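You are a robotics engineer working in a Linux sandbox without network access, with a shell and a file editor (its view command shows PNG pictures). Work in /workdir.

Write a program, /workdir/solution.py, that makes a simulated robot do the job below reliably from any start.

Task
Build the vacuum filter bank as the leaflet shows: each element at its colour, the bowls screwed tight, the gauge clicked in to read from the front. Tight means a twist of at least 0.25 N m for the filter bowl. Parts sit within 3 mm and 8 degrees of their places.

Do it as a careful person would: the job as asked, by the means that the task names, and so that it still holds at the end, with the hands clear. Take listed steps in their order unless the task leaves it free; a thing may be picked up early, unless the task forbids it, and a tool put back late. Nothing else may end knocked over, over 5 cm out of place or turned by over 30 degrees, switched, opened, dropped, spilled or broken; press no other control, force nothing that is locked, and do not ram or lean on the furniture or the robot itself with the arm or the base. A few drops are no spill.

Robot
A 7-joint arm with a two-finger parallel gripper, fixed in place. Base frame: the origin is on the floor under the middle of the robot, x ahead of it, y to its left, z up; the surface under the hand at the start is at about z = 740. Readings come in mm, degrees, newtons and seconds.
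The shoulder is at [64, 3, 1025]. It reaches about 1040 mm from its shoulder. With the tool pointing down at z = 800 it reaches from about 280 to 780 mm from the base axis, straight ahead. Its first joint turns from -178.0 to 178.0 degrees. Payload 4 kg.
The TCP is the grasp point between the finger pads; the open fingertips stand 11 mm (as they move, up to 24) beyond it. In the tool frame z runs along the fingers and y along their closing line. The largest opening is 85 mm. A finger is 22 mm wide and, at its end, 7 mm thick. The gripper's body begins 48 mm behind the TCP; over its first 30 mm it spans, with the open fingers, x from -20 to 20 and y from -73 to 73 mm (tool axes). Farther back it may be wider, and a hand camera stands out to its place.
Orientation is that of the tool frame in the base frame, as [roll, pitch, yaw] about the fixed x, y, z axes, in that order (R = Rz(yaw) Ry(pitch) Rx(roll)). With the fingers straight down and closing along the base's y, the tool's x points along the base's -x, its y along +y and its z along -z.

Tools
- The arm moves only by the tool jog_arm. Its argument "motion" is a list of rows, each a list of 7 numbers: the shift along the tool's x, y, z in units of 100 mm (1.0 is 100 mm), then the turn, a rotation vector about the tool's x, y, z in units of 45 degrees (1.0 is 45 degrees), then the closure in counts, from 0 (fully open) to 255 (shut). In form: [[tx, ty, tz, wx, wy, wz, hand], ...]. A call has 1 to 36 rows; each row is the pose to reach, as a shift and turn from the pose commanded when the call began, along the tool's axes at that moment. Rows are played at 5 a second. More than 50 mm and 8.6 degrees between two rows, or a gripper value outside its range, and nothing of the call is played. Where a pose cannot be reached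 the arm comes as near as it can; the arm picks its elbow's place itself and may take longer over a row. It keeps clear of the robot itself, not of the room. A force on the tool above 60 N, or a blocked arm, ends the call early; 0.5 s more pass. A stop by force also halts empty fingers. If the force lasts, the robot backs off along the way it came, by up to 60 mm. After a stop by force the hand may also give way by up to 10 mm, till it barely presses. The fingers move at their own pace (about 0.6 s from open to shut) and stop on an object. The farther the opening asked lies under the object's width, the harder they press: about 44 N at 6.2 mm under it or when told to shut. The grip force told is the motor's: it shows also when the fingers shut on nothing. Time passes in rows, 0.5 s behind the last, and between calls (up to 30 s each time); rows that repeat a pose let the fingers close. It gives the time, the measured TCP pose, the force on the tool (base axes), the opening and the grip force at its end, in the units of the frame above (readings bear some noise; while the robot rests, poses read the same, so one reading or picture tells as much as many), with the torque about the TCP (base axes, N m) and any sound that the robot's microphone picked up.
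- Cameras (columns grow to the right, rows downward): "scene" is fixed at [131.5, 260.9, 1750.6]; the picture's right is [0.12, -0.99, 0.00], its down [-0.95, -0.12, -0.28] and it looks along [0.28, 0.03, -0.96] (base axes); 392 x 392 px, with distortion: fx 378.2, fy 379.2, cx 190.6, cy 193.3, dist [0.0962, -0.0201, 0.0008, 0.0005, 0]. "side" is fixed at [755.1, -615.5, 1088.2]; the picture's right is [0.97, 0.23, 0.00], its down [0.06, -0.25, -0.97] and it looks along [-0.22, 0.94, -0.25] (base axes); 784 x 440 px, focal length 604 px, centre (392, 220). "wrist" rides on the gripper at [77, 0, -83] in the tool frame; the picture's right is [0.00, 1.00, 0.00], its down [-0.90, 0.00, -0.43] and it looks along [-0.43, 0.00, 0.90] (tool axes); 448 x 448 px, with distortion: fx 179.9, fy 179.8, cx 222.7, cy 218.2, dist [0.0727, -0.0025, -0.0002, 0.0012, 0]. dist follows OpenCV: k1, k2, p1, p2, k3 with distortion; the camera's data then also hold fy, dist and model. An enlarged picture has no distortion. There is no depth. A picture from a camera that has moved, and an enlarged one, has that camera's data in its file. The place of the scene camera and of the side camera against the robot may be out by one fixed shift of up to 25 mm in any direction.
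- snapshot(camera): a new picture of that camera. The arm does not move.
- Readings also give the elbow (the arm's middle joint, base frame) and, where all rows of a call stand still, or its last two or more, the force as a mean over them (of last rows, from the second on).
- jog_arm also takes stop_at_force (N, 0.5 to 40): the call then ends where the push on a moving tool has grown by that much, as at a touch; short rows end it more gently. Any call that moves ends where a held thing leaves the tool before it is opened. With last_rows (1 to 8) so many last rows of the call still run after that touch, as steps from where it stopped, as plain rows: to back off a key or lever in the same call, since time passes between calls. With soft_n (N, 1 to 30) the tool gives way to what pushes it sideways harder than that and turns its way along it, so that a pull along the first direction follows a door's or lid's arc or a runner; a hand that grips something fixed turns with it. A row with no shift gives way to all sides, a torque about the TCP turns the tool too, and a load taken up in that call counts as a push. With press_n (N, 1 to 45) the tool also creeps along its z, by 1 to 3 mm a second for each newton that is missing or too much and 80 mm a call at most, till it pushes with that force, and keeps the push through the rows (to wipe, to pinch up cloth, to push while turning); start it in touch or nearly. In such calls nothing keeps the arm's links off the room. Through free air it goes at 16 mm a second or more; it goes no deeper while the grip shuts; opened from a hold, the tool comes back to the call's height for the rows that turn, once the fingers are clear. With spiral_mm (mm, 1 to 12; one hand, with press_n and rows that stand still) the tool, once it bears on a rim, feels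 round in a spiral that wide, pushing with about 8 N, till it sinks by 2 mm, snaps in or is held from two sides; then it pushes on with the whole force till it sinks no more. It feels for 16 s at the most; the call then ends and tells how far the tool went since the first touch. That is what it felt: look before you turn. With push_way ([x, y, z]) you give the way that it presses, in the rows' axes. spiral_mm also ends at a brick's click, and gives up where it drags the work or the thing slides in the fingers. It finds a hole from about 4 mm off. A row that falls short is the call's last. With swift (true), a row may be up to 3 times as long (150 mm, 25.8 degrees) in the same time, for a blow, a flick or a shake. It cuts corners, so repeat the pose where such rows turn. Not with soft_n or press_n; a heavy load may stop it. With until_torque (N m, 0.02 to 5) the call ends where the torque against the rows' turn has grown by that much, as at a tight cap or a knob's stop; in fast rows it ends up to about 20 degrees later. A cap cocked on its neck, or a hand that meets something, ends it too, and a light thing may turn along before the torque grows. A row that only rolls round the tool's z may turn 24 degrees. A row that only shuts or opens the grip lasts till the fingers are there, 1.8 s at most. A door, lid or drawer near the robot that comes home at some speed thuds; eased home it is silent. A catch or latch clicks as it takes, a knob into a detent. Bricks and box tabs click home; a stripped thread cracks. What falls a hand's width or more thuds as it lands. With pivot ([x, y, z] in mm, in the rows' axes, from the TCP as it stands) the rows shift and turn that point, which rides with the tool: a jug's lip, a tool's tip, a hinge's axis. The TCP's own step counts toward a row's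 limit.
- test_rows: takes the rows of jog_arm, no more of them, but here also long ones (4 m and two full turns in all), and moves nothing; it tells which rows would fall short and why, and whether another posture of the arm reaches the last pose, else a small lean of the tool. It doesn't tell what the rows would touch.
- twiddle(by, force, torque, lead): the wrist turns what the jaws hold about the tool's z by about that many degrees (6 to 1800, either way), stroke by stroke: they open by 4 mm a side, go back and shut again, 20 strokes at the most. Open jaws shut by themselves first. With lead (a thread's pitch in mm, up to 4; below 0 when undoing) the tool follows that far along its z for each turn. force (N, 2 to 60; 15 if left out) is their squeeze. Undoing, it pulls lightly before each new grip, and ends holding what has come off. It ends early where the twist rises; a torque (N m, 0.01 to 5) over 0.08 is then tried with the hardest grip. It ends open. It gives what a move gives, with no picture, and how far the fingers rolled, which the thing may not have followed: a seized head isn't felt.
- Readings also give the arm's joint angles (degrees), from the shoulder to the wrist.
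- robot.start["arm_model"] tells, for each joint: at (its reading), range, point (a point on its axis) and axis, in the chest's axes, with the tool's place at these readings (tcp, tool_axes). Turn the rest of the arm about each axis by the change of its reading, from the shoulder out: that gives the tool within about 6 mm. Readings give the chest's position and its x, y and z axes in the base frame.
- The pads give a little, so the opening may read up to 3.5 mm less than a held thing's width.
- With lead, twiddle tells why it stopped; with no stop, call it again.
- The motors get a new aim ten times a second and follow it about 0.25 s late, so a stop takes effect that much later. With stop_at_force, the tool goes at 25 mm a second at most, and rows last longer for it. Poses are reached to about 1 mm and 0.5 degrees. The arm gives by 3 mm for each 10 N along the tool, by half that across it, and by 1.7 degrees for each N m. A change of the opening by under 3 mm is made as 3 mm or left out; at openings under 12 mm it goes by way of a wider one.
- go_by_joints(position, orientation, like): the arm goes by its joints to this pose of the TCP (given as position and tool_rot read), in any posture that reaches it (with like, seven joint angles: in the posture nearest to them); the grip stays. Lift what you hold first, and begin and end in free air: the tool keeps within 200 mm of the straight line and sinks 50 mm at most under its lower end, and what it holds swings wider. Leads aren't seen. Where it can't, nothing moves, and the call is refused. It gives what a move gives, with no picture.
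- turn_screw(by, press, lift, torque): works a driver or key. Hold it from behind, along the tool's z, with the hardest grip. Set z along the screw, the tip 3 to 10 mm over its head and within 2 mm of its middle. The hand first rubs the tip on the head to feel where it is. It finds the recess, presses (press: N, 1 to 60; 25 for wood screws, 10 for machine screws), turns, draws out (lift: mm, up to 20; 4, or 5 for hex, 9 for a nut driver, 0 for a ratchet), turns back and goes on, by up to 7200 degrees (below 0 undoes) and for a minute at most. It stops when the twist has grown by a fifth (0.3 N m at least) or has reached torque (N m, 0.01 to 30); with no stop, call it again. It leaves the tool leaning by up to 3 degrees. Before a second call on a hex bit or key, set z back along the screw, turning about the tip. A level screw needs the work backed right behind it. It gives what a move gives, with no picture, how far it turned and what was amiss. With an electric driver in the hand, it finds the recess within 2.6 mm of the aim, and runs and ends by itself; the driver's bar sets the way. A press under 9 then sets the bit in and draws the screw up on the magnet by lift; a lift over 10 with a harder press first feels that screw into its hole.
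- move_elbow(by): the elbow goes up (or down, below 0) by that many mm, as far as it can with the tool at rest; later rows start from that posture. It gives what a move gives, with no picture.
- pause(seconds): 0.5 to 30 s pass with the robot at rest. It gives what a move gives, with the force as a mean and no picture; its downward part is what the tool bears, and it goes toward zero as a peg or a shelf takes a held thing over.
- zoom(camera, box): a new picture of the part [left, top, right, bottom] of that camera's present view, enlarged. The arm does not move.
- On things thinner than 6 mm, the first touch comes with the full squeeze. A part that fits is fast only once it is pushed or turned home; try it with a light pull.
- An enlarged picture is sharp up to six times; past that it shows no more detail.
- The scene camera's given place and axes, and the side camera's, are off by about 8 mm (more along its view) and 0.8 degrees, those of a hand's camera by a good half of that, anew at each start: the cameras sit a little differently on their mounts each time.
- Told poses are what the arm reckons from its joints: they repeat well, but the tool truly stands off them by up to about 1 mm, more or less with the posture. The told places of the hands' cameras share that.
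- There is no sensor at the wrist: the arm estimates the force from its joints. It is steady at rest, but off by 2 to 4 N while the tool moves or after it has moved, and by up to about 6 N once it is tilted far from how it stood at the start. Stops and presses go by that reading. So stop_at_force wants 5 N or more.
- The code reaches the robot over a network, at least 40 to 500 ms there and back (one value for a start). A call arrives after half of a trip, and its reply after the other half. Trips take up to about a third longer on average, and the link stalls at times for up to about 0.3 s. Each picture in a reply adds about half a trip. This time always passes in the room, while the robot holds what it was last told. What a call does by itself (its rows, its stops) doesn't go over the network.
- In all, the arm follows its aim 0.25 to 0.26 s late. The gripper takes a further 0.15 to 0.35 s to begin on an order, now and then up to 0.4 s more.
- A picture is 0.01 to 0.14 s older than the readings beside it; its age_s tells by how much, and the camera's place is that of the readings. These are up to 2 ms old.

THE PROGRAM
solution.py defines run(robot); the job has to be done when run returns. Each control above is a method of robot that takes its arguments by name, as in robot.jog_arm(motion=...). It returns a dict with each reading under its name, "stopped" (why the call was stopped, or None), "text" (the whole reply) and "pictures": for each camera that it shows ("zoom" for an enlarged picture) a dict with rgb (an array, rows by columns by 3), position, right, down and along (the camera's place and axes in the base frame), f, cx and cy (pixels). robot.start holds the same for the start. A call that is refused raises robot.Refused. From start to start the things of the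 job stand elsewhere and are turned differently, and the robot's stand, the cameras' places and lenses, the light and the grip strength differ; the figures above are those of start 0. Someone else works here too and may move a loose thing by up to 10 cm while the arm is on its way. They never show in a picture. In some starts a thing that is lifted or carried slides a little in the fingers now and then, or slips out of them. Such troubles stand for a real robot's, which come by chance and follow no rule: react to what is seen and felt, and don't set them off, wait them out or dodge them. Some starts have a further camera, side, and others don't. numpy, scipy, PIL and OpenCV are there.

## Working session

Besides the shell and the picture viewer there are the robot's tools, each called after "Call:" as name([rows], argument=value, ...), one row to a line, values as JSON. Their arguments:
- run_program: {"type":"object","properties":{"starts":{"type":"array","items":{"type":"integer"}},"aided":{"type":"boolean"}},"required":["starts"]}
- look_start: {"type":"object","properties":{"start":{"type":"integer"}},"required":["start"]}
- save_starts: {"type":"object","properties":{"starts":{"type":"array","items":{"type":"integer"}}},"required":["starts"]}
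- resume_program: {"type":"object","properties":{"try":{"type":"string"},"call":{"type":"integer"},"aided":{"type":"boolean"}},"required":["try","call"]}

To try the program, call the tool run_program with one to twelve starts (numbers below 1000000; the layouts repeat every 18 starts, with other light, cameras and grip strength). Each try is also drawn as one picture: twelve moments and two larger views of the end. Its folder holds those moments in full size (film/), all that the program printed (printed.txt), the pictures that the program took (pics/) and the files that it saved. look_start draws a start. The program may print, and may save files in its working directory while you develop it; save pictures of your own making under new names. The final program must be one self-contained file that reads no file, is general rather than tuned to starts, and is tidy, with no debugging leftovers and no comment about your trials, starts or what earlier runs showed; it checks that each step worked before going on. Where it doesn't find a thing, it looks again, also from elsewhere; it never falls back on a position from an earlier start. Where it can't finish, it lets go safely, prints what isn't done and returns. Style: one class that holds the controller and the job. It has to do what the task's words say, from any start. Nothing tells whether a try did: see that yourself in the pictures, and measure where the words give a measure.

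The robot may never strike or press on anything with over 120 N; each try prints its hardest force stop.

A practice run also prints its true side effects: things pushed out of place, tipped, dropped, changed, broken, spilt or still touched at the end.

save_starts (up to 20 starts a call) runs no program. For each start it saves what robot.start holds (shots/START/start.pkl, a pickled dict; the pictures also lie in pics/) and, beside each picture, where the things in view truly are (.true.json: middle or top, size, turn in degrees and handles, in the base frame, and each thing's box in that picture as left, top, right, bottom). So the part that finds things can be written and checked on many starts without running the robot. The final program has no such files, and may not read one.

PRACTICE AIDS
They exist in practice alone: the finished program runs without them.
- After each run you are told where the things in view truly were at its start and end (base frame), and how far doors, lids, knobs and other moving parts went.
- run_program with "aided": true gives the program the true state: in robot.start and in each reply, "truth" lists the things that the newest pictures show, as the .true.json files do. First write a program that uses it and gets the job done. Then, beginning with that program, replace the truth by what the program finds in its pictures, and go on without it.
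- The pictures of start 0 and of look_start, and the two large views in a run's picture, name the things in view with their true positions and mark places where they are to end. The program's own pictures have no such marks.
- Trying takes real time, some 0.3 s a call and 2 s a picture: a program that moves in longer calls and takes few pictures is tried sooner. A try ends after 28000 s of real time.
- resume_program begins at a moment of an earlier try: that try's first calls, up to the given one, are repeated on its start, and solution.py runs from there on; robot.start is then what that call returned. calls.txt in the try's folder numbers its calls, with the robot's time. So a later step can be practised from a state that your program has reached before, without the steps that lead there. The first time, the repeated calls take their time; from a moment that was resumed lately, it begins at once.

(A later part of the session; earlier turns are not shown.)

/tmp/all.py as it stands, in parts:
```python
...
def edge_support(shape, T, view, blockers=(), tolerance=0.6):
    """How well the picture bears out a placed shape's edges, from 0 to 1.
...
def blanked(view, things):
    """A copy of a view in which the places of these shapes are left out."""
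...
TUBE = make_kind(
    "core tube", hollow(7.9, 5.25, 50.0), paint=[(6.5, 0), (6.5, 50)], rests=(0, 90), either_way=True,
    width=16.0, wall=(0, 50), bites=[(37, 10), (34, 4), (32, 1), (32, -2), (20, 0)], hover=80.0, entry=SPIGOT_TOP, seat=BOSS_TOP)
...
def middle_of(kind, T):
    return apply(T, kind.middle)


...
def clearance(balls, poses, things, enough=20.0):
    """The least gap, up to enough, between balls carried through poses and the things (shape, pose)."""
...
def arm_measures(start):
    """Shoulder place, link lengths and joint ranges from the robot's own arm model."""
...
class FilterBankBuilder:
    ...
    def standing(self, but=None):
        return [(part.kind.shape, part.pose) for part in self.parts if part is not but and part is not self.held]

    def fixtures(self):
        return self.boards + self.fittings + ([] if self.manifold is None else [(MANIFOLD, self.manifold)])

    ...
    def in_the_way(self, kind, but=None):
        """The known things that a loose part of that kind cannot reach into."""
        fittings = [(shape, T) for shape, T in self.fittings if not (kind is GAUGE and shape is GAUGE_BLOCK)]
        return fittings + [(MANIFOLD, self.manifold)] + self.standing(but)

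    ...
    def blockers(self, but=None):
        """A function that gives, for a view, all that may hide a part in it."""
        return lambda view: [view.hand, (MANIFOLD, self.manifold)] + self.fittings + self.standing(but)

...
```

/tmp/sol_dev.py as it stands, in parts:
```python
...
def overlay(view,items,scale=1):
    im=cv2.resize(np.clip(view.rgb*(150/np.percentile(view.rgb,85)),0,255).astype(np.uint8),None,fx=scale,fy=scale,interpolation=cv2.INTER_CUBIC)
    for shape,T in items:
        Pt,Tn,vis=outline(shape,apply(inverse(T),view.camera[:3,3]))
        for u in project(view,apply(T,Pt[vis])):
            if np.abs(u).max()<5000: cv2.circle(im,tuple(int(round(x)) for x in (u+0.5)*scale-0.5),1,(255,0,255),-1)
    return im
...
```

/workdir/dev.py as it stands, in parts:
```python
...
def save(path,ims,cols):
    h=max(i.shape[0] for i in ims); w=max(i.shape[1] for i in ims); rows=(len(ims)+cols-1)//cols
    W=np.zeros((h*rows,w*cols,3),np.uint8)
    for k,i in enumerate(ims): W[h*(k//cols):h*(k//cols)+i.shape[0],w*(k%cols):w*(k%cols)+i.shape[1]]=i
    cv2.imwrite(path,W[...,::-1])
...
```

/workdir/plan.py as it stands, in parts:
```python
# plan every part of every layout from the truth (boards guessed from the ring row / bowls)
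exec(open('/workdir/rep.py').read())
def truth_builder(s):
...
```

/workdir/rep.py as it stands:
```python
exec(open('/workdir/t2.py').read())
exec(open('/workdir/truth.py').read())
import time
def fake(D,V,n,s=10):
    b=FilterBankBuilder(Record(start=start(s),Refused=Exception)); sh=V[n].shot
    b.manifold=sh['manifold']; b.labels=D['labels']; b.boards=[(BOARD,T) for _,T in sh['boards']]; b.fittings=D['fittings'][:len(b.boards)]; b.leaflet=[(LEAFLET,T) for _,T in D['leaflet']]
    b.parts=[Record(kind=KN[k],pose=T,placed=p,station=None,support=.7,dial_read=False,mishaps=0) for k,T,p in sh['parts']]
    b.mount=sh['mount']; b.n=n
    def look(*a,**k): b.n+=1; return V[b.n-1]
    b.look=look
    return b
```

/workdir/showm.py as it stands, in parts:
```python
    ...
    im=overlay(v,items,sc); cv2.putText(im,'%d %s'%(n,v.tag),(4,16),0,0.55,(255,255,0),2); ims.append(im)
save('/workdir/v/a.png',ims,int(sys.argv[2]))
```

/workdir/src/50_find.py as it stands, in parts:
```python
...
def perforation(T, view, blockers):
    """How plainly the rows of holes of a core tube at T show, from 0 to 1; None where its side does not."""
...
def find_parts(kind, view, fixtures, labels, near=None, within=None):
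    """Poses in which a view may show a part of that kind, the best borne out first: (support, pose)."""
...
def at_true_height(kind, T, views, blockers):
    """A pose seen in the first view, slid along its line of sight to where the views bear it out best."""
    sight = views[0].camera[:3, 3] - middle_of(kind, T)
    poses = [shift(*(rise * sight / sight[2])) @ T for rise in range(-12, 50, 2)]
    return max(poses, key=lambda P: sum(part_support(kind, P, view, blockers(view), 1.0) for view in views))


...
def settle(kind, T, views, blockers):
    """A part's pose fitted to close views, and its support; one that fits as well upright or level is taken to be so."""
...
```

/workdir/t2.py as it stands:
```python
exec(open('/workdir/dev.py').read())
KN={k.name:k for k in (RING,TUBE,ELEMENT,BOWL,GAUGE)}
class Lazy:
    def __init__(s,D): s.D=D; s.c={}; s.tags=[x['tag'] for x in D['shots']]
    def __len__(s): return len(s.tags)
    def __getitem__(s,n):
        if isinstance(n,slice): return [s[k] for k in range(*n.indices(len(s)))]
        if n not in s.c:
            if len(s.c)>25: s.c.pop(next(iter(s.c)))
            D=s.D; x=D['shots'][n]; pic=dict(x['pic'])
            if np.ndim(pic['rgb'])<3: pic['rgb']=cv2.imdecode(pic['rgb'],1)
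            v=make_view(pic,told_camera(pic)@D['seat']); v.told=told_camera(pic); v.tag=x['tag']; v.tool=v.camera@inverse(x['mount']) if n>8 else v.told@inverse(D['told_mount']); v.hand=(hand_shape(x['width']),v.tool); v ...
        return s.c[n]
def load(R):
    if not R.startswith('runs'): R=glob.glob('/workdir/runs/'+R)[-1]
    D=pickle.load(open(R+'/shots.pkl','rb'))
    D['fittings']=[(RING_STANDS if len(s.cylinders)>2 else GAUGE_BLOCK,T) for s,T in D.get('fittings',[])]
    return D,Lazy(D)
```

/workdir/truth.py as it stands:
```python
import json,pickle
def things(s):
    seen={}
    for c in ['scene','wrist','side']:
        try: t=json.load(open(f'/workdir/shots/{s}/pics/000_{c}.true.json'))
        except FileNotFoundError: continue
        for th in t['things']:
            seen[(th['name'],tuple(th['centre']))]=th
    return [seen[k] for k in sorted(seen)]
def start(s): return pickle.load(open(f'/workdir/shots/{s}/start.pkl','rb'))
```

```bash
cd /workdir && cat > /tmp/u.py <<'E'
exec(open('/workdir/rep.py').read())
ims=[]
for R,n,m in (('041_start22',94,[309,554,755]),('041_start30',140,[417,615,747]),('041_start30',73,[418,614,750]),('041_start22',202,[309,554,755])):
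    D,V=load(R); b=fake(D,V,n); blockers=b.blockers(); views=[V[n],V[n+1]]
    S=find_parts(TUBE,blanked(V[n],b.leaflet),b.fixtures(),b.labels,np.array(m,float),30.)
    print(R,n,[(round(s,2),middle_of(TUBE,T).round(1),T[:3,2].round(2)) for s,T in S[:3]])
    F=[settle(TUBE,at_true_height(TUBE,T,views,blockers),views,blockers) for _,T in S[:5]]
    T,s=max(F,key=lambda r:r[1]); print('   ',round(s,2),middle_of(TUBE,T).round(1),T[:3,2].round(2),[(round(edge_support(TUBE.shape,T,v,blockers(v),.5),2),perforation(T,v,blockers(v))) for v in views], clearance(TUBE.balls,[T],b.surroundings+b.boards+b.in_the_way(TUBE)))
    ims+=[overlay(v,[(TUBE.shape,T)]+b.standing(),1) for v in views]
save('/workdir/v/a.png',ims,4)
E
python3 /tmp/u.py
```

```text
041_start22 94 [(0.65, array([309.6, 553.5, 755.6]), array([ 0.98,  0.19, -0.  ])), (0.14, array([314.3, 566. , 774.9]), array([-0., -0.,  1.])), (0.14, array([302.3, 563.5, 773.8]), array([-0., -0.,  1.]))]
    0.56 [309.8 553.7 755.9] [-0.98 -0.19  0.  ] [(0.34, 0.9692553877830505), (0.56, 0.9800118803977966)] -5.516544083424826
041_start30 140 [(0.54, array([419.2, 617.8, 747.8]), array([-0.67,  0.75,  0.  ])), (0.1, array([429.6, 606. , 764.2]), array([0., 0., 1.])), (0.09, array([419.4, 616. , 766.6]), array([0., 0., 1.]))]
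    0.52 [418.  618.5 744.1] [-0.67  0.74  0.  ] [(0.49, 0.7436984777450562), (0.34, 0.7759608626365662)] -3.791038441388878
041_start30 73 [(0.51, array([419. , 617.7, 747.9]), array([-0.66,  0.75,  0.  ])), (0.1, array([431., 604., 768.]), array([0., 0., 1.])), (0.1, array([419.8, 615.5, 767. ]), array([0., 0., 1.]))]
    0.5 [418.3 618.3 744.9] [-0.67  0.75  0.  ] [(0.45, 0.7005838751792908), (0.34, 0.7449488639831543)] -2.982521744941778
041_start22 202 [(0.66, array([309.6, 553.9, 755.6]), array([0.98, 0.19, 0.  ])), (0.14, array([308.9, 565.7, 772.5]), array([ 0., -0.,  1.])), (0.14, array([295.3, 562.6, 773.4]), array([ 0., -0.,  1.]))]
    0.68 [309.5 553.9 755.9] [-0.98 -0.19  0.  ] [(0.54, 0.9734680652618408), (0.54, 0.9738670587539673)] 0.0028606972709894762
```

View /workdir/v/a.png

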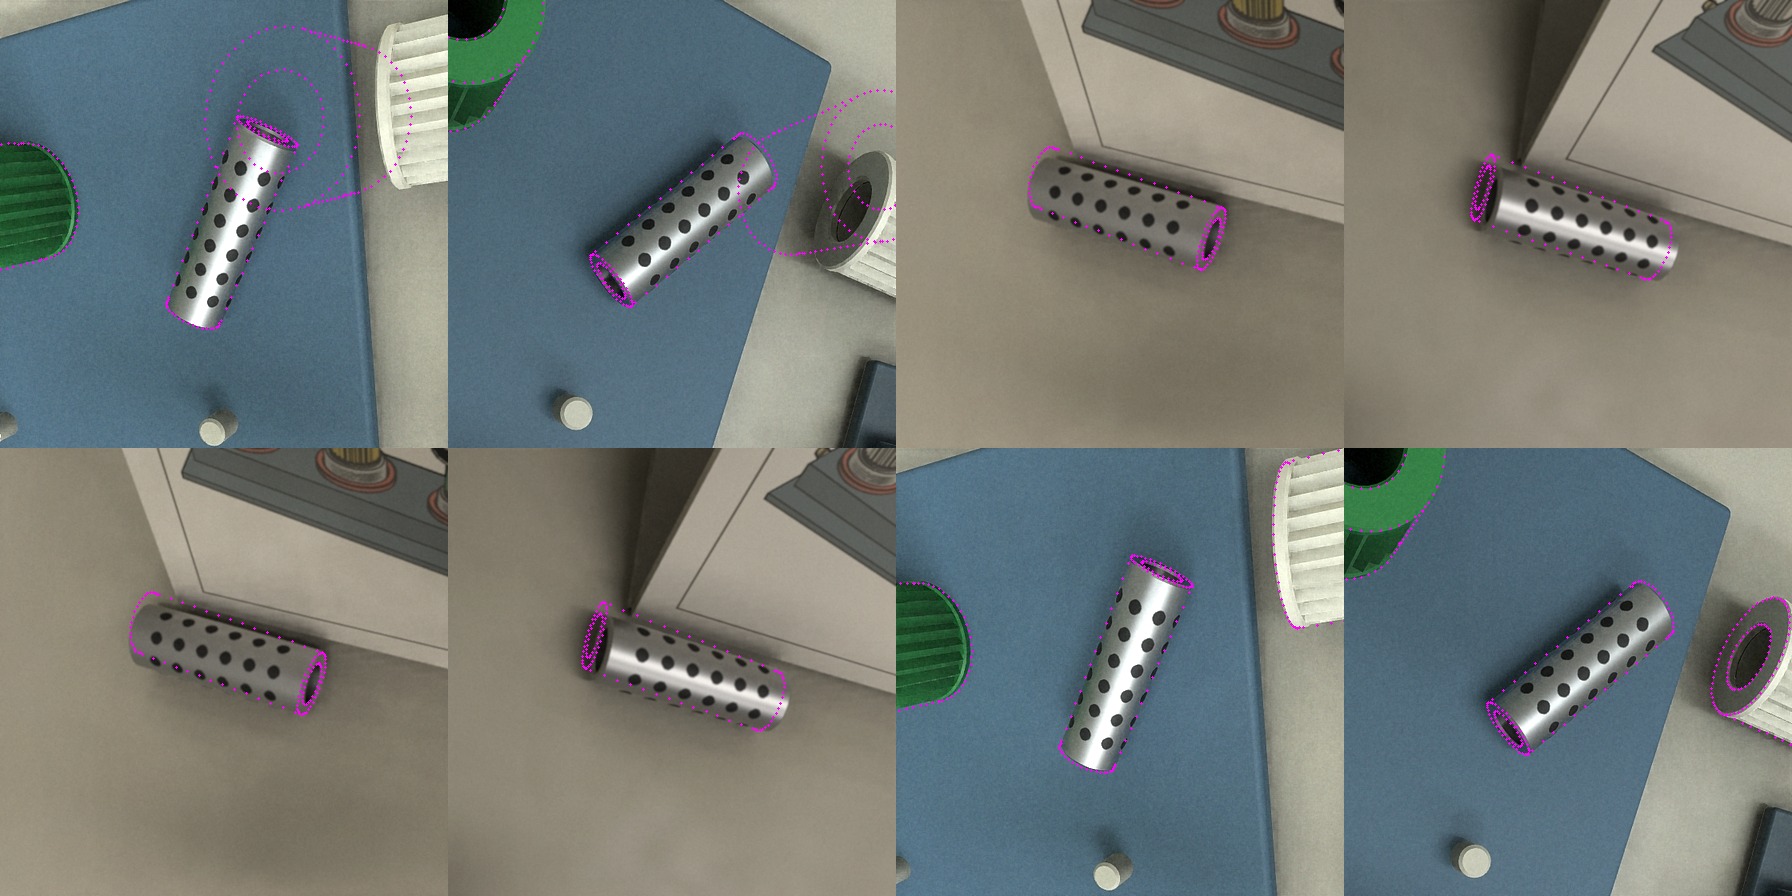

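```bash
cd /workdir && ./lg 041_start20 1120 1200 190 | head -20; echo; ./lg 041_start22 1170 1900 150 | grep -v "track\|ref moved\|TOUCH\|confirm 0.[6-9]\|lower\|hold 0.[4-9]\|measure.*True" | head -60; ./lg 041_start25 0 80 200 | head
```

```text
[1120 c416 #97]    q [-50, 60, -80, 106, 48, 52, -26] [10, 452, 878, 23, -9, 7]
[1123 c419 #99] examine vacuum gauge [561. 155. 766.] -> ([562.8, 156.3, 765.5], 'tilt', 0.0, 0.77, None, False, -139.9)
[1123 c419 #99] grip vacuum gauge at [563. 156. 748.] stance [17, 527, 787, 0, 0, 4] lean 0 w 40.0 True 0.4s
[1129 c421 #100] confirm 0.88 [-0.2, -0.6, -0.0]
[1138 c425 #101] ref moved 0.75 [-0.58, 0.42, 0.47] w 40.0 37.7
[1145 c428 #102] hold 0.66 foot moved [-0.0, 0.05, 0.0] y 0.22 swing [0.0, 0.0, 0.5] w 40.0 37.0
[1145 c428 #102] !! TROUBLE in install : the manifold is not where it was
[1146 c429 #102] == install vacuum gauge 3
[1164 c433 #104] track 0.9 [0.5, -0.3, -0.8] [0.0, 0.0, -0.0]
[1167 c435 #105] hold 0.66 foot moved [-0.0, 0.0, 0.03] y 0.22 swing [0.0, -0.0, -0.1] w 40.0 36.8
[1167 c435 #105] track 0.9 [0.0, -1.1, -0.3] [0.0, -0.0, -0.0]
[1169 c437 #106] hold 0.66 foot moved [-0.0, 0.01, 0.06] y 0.23 swing [0.0, -0.0, -0.2] w 40.0 37.2
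[1169 c437 #106] track 0.79 [-0.4, 0.1, -0.2] [0.0, -0.0, -0.0]
[1176 c440 #106]    ! [447.9, 225.7, 813.0] F [0.0, -0.1, -0.8] w 40.0 stopped in row 10: TOUCH
[1176 c440 #106] lower vacuum gauge calls 3 at [-0.1, -0.4, -2.2]
[1179 c441 #106]    ! [448.5, 225.4, 811.4] F [-2.0, -5.4, 19.4] w 40.0 heard: snap
[1184 c445 #107] track 0.68 [0.4, -0.1, -0.1] [0.0, 0.0, 0.1]
[1184 c445 #107] measure vacuum gauge 3 True 0.7 [0.0, -0.1, 1.7] [-0.0, -0.6, 0.0]
[1188 c446 #107]    q [-7, 28, -84, 128, 55, 41, -55] [57, 369, 926, 0, -20, 1]
[1188 c447 #108] track 0.96 [-0.6, 2.4, 1.2] [0.0, 0.0, -0.0]

[1180 c467 #195] examine core tube [ 95. 522. 757.] -> None
[1187 c471 #197] examine core tube [504. 302. 797.] -> None
[1198 c475 #199] examine core tube [-15. 474. 748.] -> None
[1212 c479 #201] examine filter element [148. 738. 761.] -> ([149.7, 738.0, 764.4], 'tilt', 17.8, 0.8, 1, False, False)
[1224 c483 #203] examine core tube [309. 555. 754.] -> ([309.5, 553.9, 755.0], 'tilt', 89.5, 0.56, None, False, False)
[1224 c483 #203] survey: boards [(True, array([196., 580.])), (False, array([646., 131.]))] lacking [0, 0, 0, 0, 0]
[1224 c483 #203] grip core tube at [334. 559. 755.] stance [65, 615, 778, 13, 9, -54] lean 75 w 16.0 False 0.2s
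[1241 c490 #205] set_down core tube
[1267 c501 #208] examine core tube [153. 593. 773.] -> ([153.2, 593.4, 773.0], 'tilt', 0.0, 0.63, None, False, False)
[1267 c501 #208] grip core tube at [153. 593. 748.] stance [81, 601, 799, 0, 0, -3] lean 0 w 16.0 True 0.2s
[1285 c509 #210]    ! [310.6, 505.9, 915.5] F [0.6, -1.0, 1.6] w 4.0 heard: thud | stopped in row 11: the held thing left the tool; the commanded pose
[1285 c509 #210] !! TROUBLE in install : the core tube has left the hand
[1285 c509 #210] == install core tube 2
[1294 c515 #213] examine core tube [270. 535. 771.] -> ([269.7, 535.0, 773.0], 'tilt', 0.0, 0.7, None, False, False)
[1294 c515 #213] survey: boards [(True, array([196., 580.])), (False, array([646., 131.]))] lacking [0, 0, 0, 0, 0]
[1294 c515 #213] grip core tube at [270. 535. 748.] stance [69, 574, 799, 0, 0, 5] lean 0 w 16.0 True 0.3s
[1328 c532 #218] checkpoint 532 filter element
[1328 c532 #218] == install filter element 0
[1328 c532 #218] grip filter element at [386. 506. 756.] stance [60, 610, 769, -14, 4, 74] lean 75 w 32.9 False 0.2s
[1342 c539 #220] set_down filter element
[1367 c550 #223] examine filter element [335. 573. 769.] -> ([334.2, 573.4, 769.0], 'tilt', 0.0, 0.77, 0, False, False)
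[1367 c550 #223] grip filter element at [334. 573. 748.] stance [64, 635, 792, 0, 0, -4] lean 0 w 32.9 True 0.1s
[1432 c583 #227] == install filter element 1
[1432 c583 #227] survey: boards [(True, array([196., 580.])), (False, array([646., 131.]))] lacking [0, 0, 0, 0, 0]
[1432 c583 #227] grip filter element at [154. 733. 744.] stance [83, 741, 787, -3, -17, 22] lean 30 w 32.9 False 0.1s
[1450 c590 #229] set_down filter element
[1472 c601 #232] examine filter element [209. 543. 769.] -> ([209.3, 543.2, 769.0], 'tilt', 0.0, 0.8, 1, False, False)
[1472 c601 #232] grip filter element at [209. 543. 748.] stance [75, 563, 792, 0, 0, -2] lean 0 w 32.9 True 0.1s
[1521 c623 #236] == install filter element 2
[1521 c623 #236] survey: boards [(True, array([196., 580.])), (False, array([646., 131.]))] lacking [0, 0, 0, 0, 0]
[1521 c623 #236] grip filter element at [273. 610. 748.] stance [71, 646, 792, 0, 0, 2] lean 0 w 32.9 True 0.1s
[1541 c631 #238]    ! [414.0, 440.5, 909.2] F [-0.8, -1.3, 1.1] w 20.8 heard: thud | stopped in row 13: the held thing left the tool; the commanded po
[1541 c631 #238] !! TROUBLE in install : the filter element has left the hand
[1541 c631 #238] == install filter element 2
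[1551 c637 #241] examine filter element [355. 467. 764.] -> None
[1561 c641 #243] examine filter element [411. 631. 765.] -> ([415.6, 655.4, 756.1], 'tilt', 89.7, 0.74, 2, False, False)
[1561 c641 #243] survey: boards [(True, array([196., 580.])), (False, array([646., 131.]))] lacking [0, 0, 0, 0, 0]
[1561 c641 #243] grip filter element at [413. 635. 756.] stance [61, 729, 773, 11, -28, -159] lean 60 w 32.9 False 4.5s
[1586 c649 #245] set_down filter element
[1612 c660 #248] examine filter element [315. 550. 769.] -> ([314.5, 550.4, 769.0], 'tilt', 0.0, 0.78, 2, False, False)
[1612 c660 #248] grip filter element at [314. 550. 748.] stance [65, 606, 792, 0, 0, 5] lean 0 w 32.9 True 0.1s
[1650 c675 #252] checkpoint 675 filter bowl
[1650 c675 #252] == install filter bowl 0
[1650 c675 #252] survey: boards [(True, array([196., 580.])), (False, array([646., 131.]))] lacking [0, 0, 0, 0, 0]
[1650 c675 #252] grip filter bowl at [677. 176. 748.] stance [16, 642, 807, 0, 0, 1] lean 0 w 49.0 True 0.1s
[1756 c712 #255]    ! [348.1, 420.4, 830.4] F [-0.5, 0.4, 1.1] w 48.3 stopped in row 6: the torque grew by the amount asked; the commanded pose is now
[1766 c717 #255]    ! [346.9, 422.5, 835.1] F [-2.6, 0.1, 0.1] w 48.3 stopped in row 3: the torque grew by the amount asked; the commanded pose is now
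[1766 c717 #255] screwed 1094.3000000000002
[1770 c719 #255] == install filter bowl 1
[1770 c719 #255] grip filter bowl at [747. 127. 748.] stance [10, 699, 807, 0, 0, -5] lean 0 w 49.0 True 0.1s
[1878 c757 #258]    ! [403.1, 377.2, 830.9] F [0.1, -0.5, 0.8] w 48.8 stopped in row 10: the torque grew by the amount asked; the commanded pose is no
[1887 c762 #258]    ! [405.4, 371.5, 835.4] F [-1.2, -2.9, 1.3] w 49.3 stopped in row 2: the torque grew by the amount asked; the commanded pose is no
[1887 c762 #258] screwed 1102.4
[1891 c764 #258] == install filter bowl 2
[1891 c764 #258] grip filter bowl at [625. 263. 774.] stance [22, 579, 783, 18, -26, -146] lean 60 w 49.0 False 2.8s
[   0 c0 #-1] unfold
[  72 c18 #7] seat [1.5, 1.3, 9.4] [0.4, -0.2, 0.0] manifold [501.6, 297.6, 739.7] [0.1, -0.0, -47.8]
[  74 c20 #8] jaws -0.18
[  78 c22 #9] leaflet 0.5971674800960907 [(array([647., 476.]), -44)]
```

```bash
cd /workdir && grep -n "TROUBLE\|hardest\|blocked\|wall" runs/041_start25/log.txt | cut -c1-330 | head -5; grep -B8 -m1 "TROUBLE" runs/041_start25/log.txt | cut -c1-200; for s in 18 20 21 22 25 26 27 30 31 32 33 35; do echo $s $(grep -m1 "seat \[" runs/041_start$s/log.txt | cut -c1-16,50-140) $(grep -m1 "survey: boards" runs/041_start$s/log.txt | cut -c1-6,30-130); done
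```

```text
86:[ 528 c203 #67]    ! [161.3, 556.0, 797.3] F [2.6, -1.5, -1.4] w 27.0 the forearm leant on something, up to 34 N | hardest press of base, trunk or arm so far: 34 N
87:[ 529 c204 #67]    ! [162.8, 556.5, 845.3] F [1.7, -1.0, -2.1] w 27.0 the forearm leant on something, up to 35 N | hardest press of base, trunk or arm so far: 35 N | stops so far: 1, the hardest at 60 N | stopped in row 4: the force on the tool passed its limit at 60 N (the readings are from after the stop); the commanded pos
88:[ 529 c204 #67] !! TROUBLE in install : a move ended early (stopped in row 4: the force on the tool passed its limit at 60 N (the readings are from after the stop); the commanded pose is now the measured one)
90:[ 531 c205 #67]    ! [162.4, 556.6, 895.3] F [2.1, -0.2, -2.7] w 27.0 the forearm leant on something, up to 6 N | hardest press of base, trunk or arm so far: 35 N | stops so far: 1, the hardest at 60 N
92:[ 536 c206 #67]    ! [203.3, 464.2, 1035.1] F [1.1, -0.2, -2.4] w 27.0 hardest press of base, trunk or arm so far: 35 N | stops so far: 1, the hardest at 60 N
[ 487 c187 #64] grip core tube at [138. 638. 746.] stance [82, 637, 769, -13, 7, 61] lean 75 w 16.0 False 0.4s
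[ 496 c190 #65] confirm 0.71 [1.0, -1.1, 0.0]
[ 504 c194 #66] ref moved 0.75 [0.05, 0.3, -0.14] w 14.8 26.7
[ 507 c195 #66] set_down core tube
[ 515 c198 #67] hold 0.71 foot moved [-0.0, 0.07, 0.06] y 0.02 swing [-0.0, 0.0, -0.0] w 14.8 27.1
[ 524 c201 #67]    ! [204.8, 542.1, 784.9] F [0.9, 0.3, -0.1] w 14.8 stopped in row 12: TOUCH
[ 528 c203 #67]    ! [161.3, 556.0, 797.3] F [2.6, -1.5, -1.4] w 27.0 the forearm leant on something, up to 34 N | hardest press of base, trunk or arm so far: 34 N
[ 529 c204 #67]    ! [162.8, 556.5, 845.3] F [1.7, -1.0, -2.1] w 27.0 the forearm leant on something, up to 35 N | hardest press of base, trunk or arm so far: 35 N | stops so far: 1, the hardest at 60
[ 529 c204 #67] !! TROUBLE in install : a move ended early (stopped in row 4: the force on the tool passed its limit at 60 N (the readings are from after the stop); the commanded pose is now the measu
18 [ 70 c18 #7] se 0.5] manifold [506.9, 235.7, 739.4] [0.1, -0.1, -49.0] [ 268 [(True, array([267., 437.])), (False, array([705., -1.]))] lacking [0, 0, 0, 0, 0]
20 [ 109 c18 #7] se0.8] manifold [374.9, 311.9, 739.9] [0.2, -0.1, -50.6] [ 305 [(True, array([162., 545.])), (False, array([607., 112.]))] lacking [0, 0, 0, 0, 0]
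21 [ 72 c18 #7] se0.0] manifold [515.2, 303.9, 739.9] [0.1, -0.2, -47.3] [ 298 [(True, array([304., 543.])), (False, array([723., 92.]))] lacking [0, 0, 0, 0, 0]
22 [ 72 c18 #7] se -0.2] manifold [423.3, 355.0, 739.9] [0.1, -0.0, -41.3] [ 347 s [(True, array([196., 579.])), (False, array([645., 131.]))] lacking [0, 0, 0, 0, 0]
25 [ 72 c18 #7] se0] manifold [501.6, 297.6, 739.7] [0.1, -0.0, -47.8] [ 274 [(True, array([267., 508.])), (False, array([705., 75.]))] lacking [0, 0, 0, 0, 0]
26 [ 76 c18 #7] se, -0.4] manifold [479.4, 15.4, 739.3] [-0.0, -0.2, -90.1] [ 351 s [(True, array([449., 320.])), (False, array([ 439., -310.]))] lacking [0, 0, 0, 0, 0]
27 [ 112 c18 #7] se-0.1] manifold [410.0, -195.5, 739.2] [0.1, 0.1, 90.7] [ 374 s [(True, array([401., 117.])), (False, array([ 397., -500.]))] lacking [0, 0, 0, 0, 0]
30 [ 75 c18 #7] se -0.1] manifold [421.5, 289.5, 739.6] [0.1, 0.0, -38.0] [ 345 s [(True, array([196., 508.])), (False, array([634., 69.]))] lacking [0, 1, 0, 0, 0]
31 [ 74 c18 #7] se-0.3] manifold [486.6, 426.2, 739.9] [0.1, -0.1, -46.8] [ 341 s [(True, array([233., 614.])), (False, array([661., 162.]))] lacking [0, 0, 0, 0, 0]
32 [ 74 c18 #7] se0.4] manifold [472.1, 265.3, 739.8] [0.0, -0.1, -38.1] [ 366 s [(True, array([233., 472.])), (False, array([670., 33.]))] lacking [0, 0, 0, 1, 0]
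33 [ 95 c18 #7] se 0.1] manifold [391.8, 340.9, 739.2] [0.1, -0.1, -39.1] [ 288 [(True, array([162., 544.])), (False, array([601., 105.]))] lacking [0, 0, 0, 0, 0]
35 [ 79 c20 #7] se.3] manifold [447.7, -51.5, 739.7] [0.1, -0.1, -85.4] [ 273 [(True, array([448., 271.])), (False, array([ 448., -350.]))] lacking [0, 0, 0, 0, 0]
```

```bash
cd /workdir && cat > /tmp/u.py <<'E'
exec(open('/workdir/rep.py').read())
print(arm_measures(start(25)))
E
python3 /tmp/u.py; grep -h "heard" runs/04*/log.txt | grep -o "heard: [a-z, ]*" | sort | uniq -c
```

```text
namespace(shoulder=array([  60.1,    0. , 1024.9]), upper=np.float64(420.80191301846526), fore=np.float64(314.4271775785293), hand=np.float64(309.50016155084637), ranges=array([[-175.,  175.],
       [-126.,  126.],
       [-175.,  175.],
       [   2.,  145.],
       [-175.,  175.],
       [-117.,  117.],
       [-175.,  175.]]))
     11 heard: snap
      1 heard: snap 
      5 heard: thud 
```

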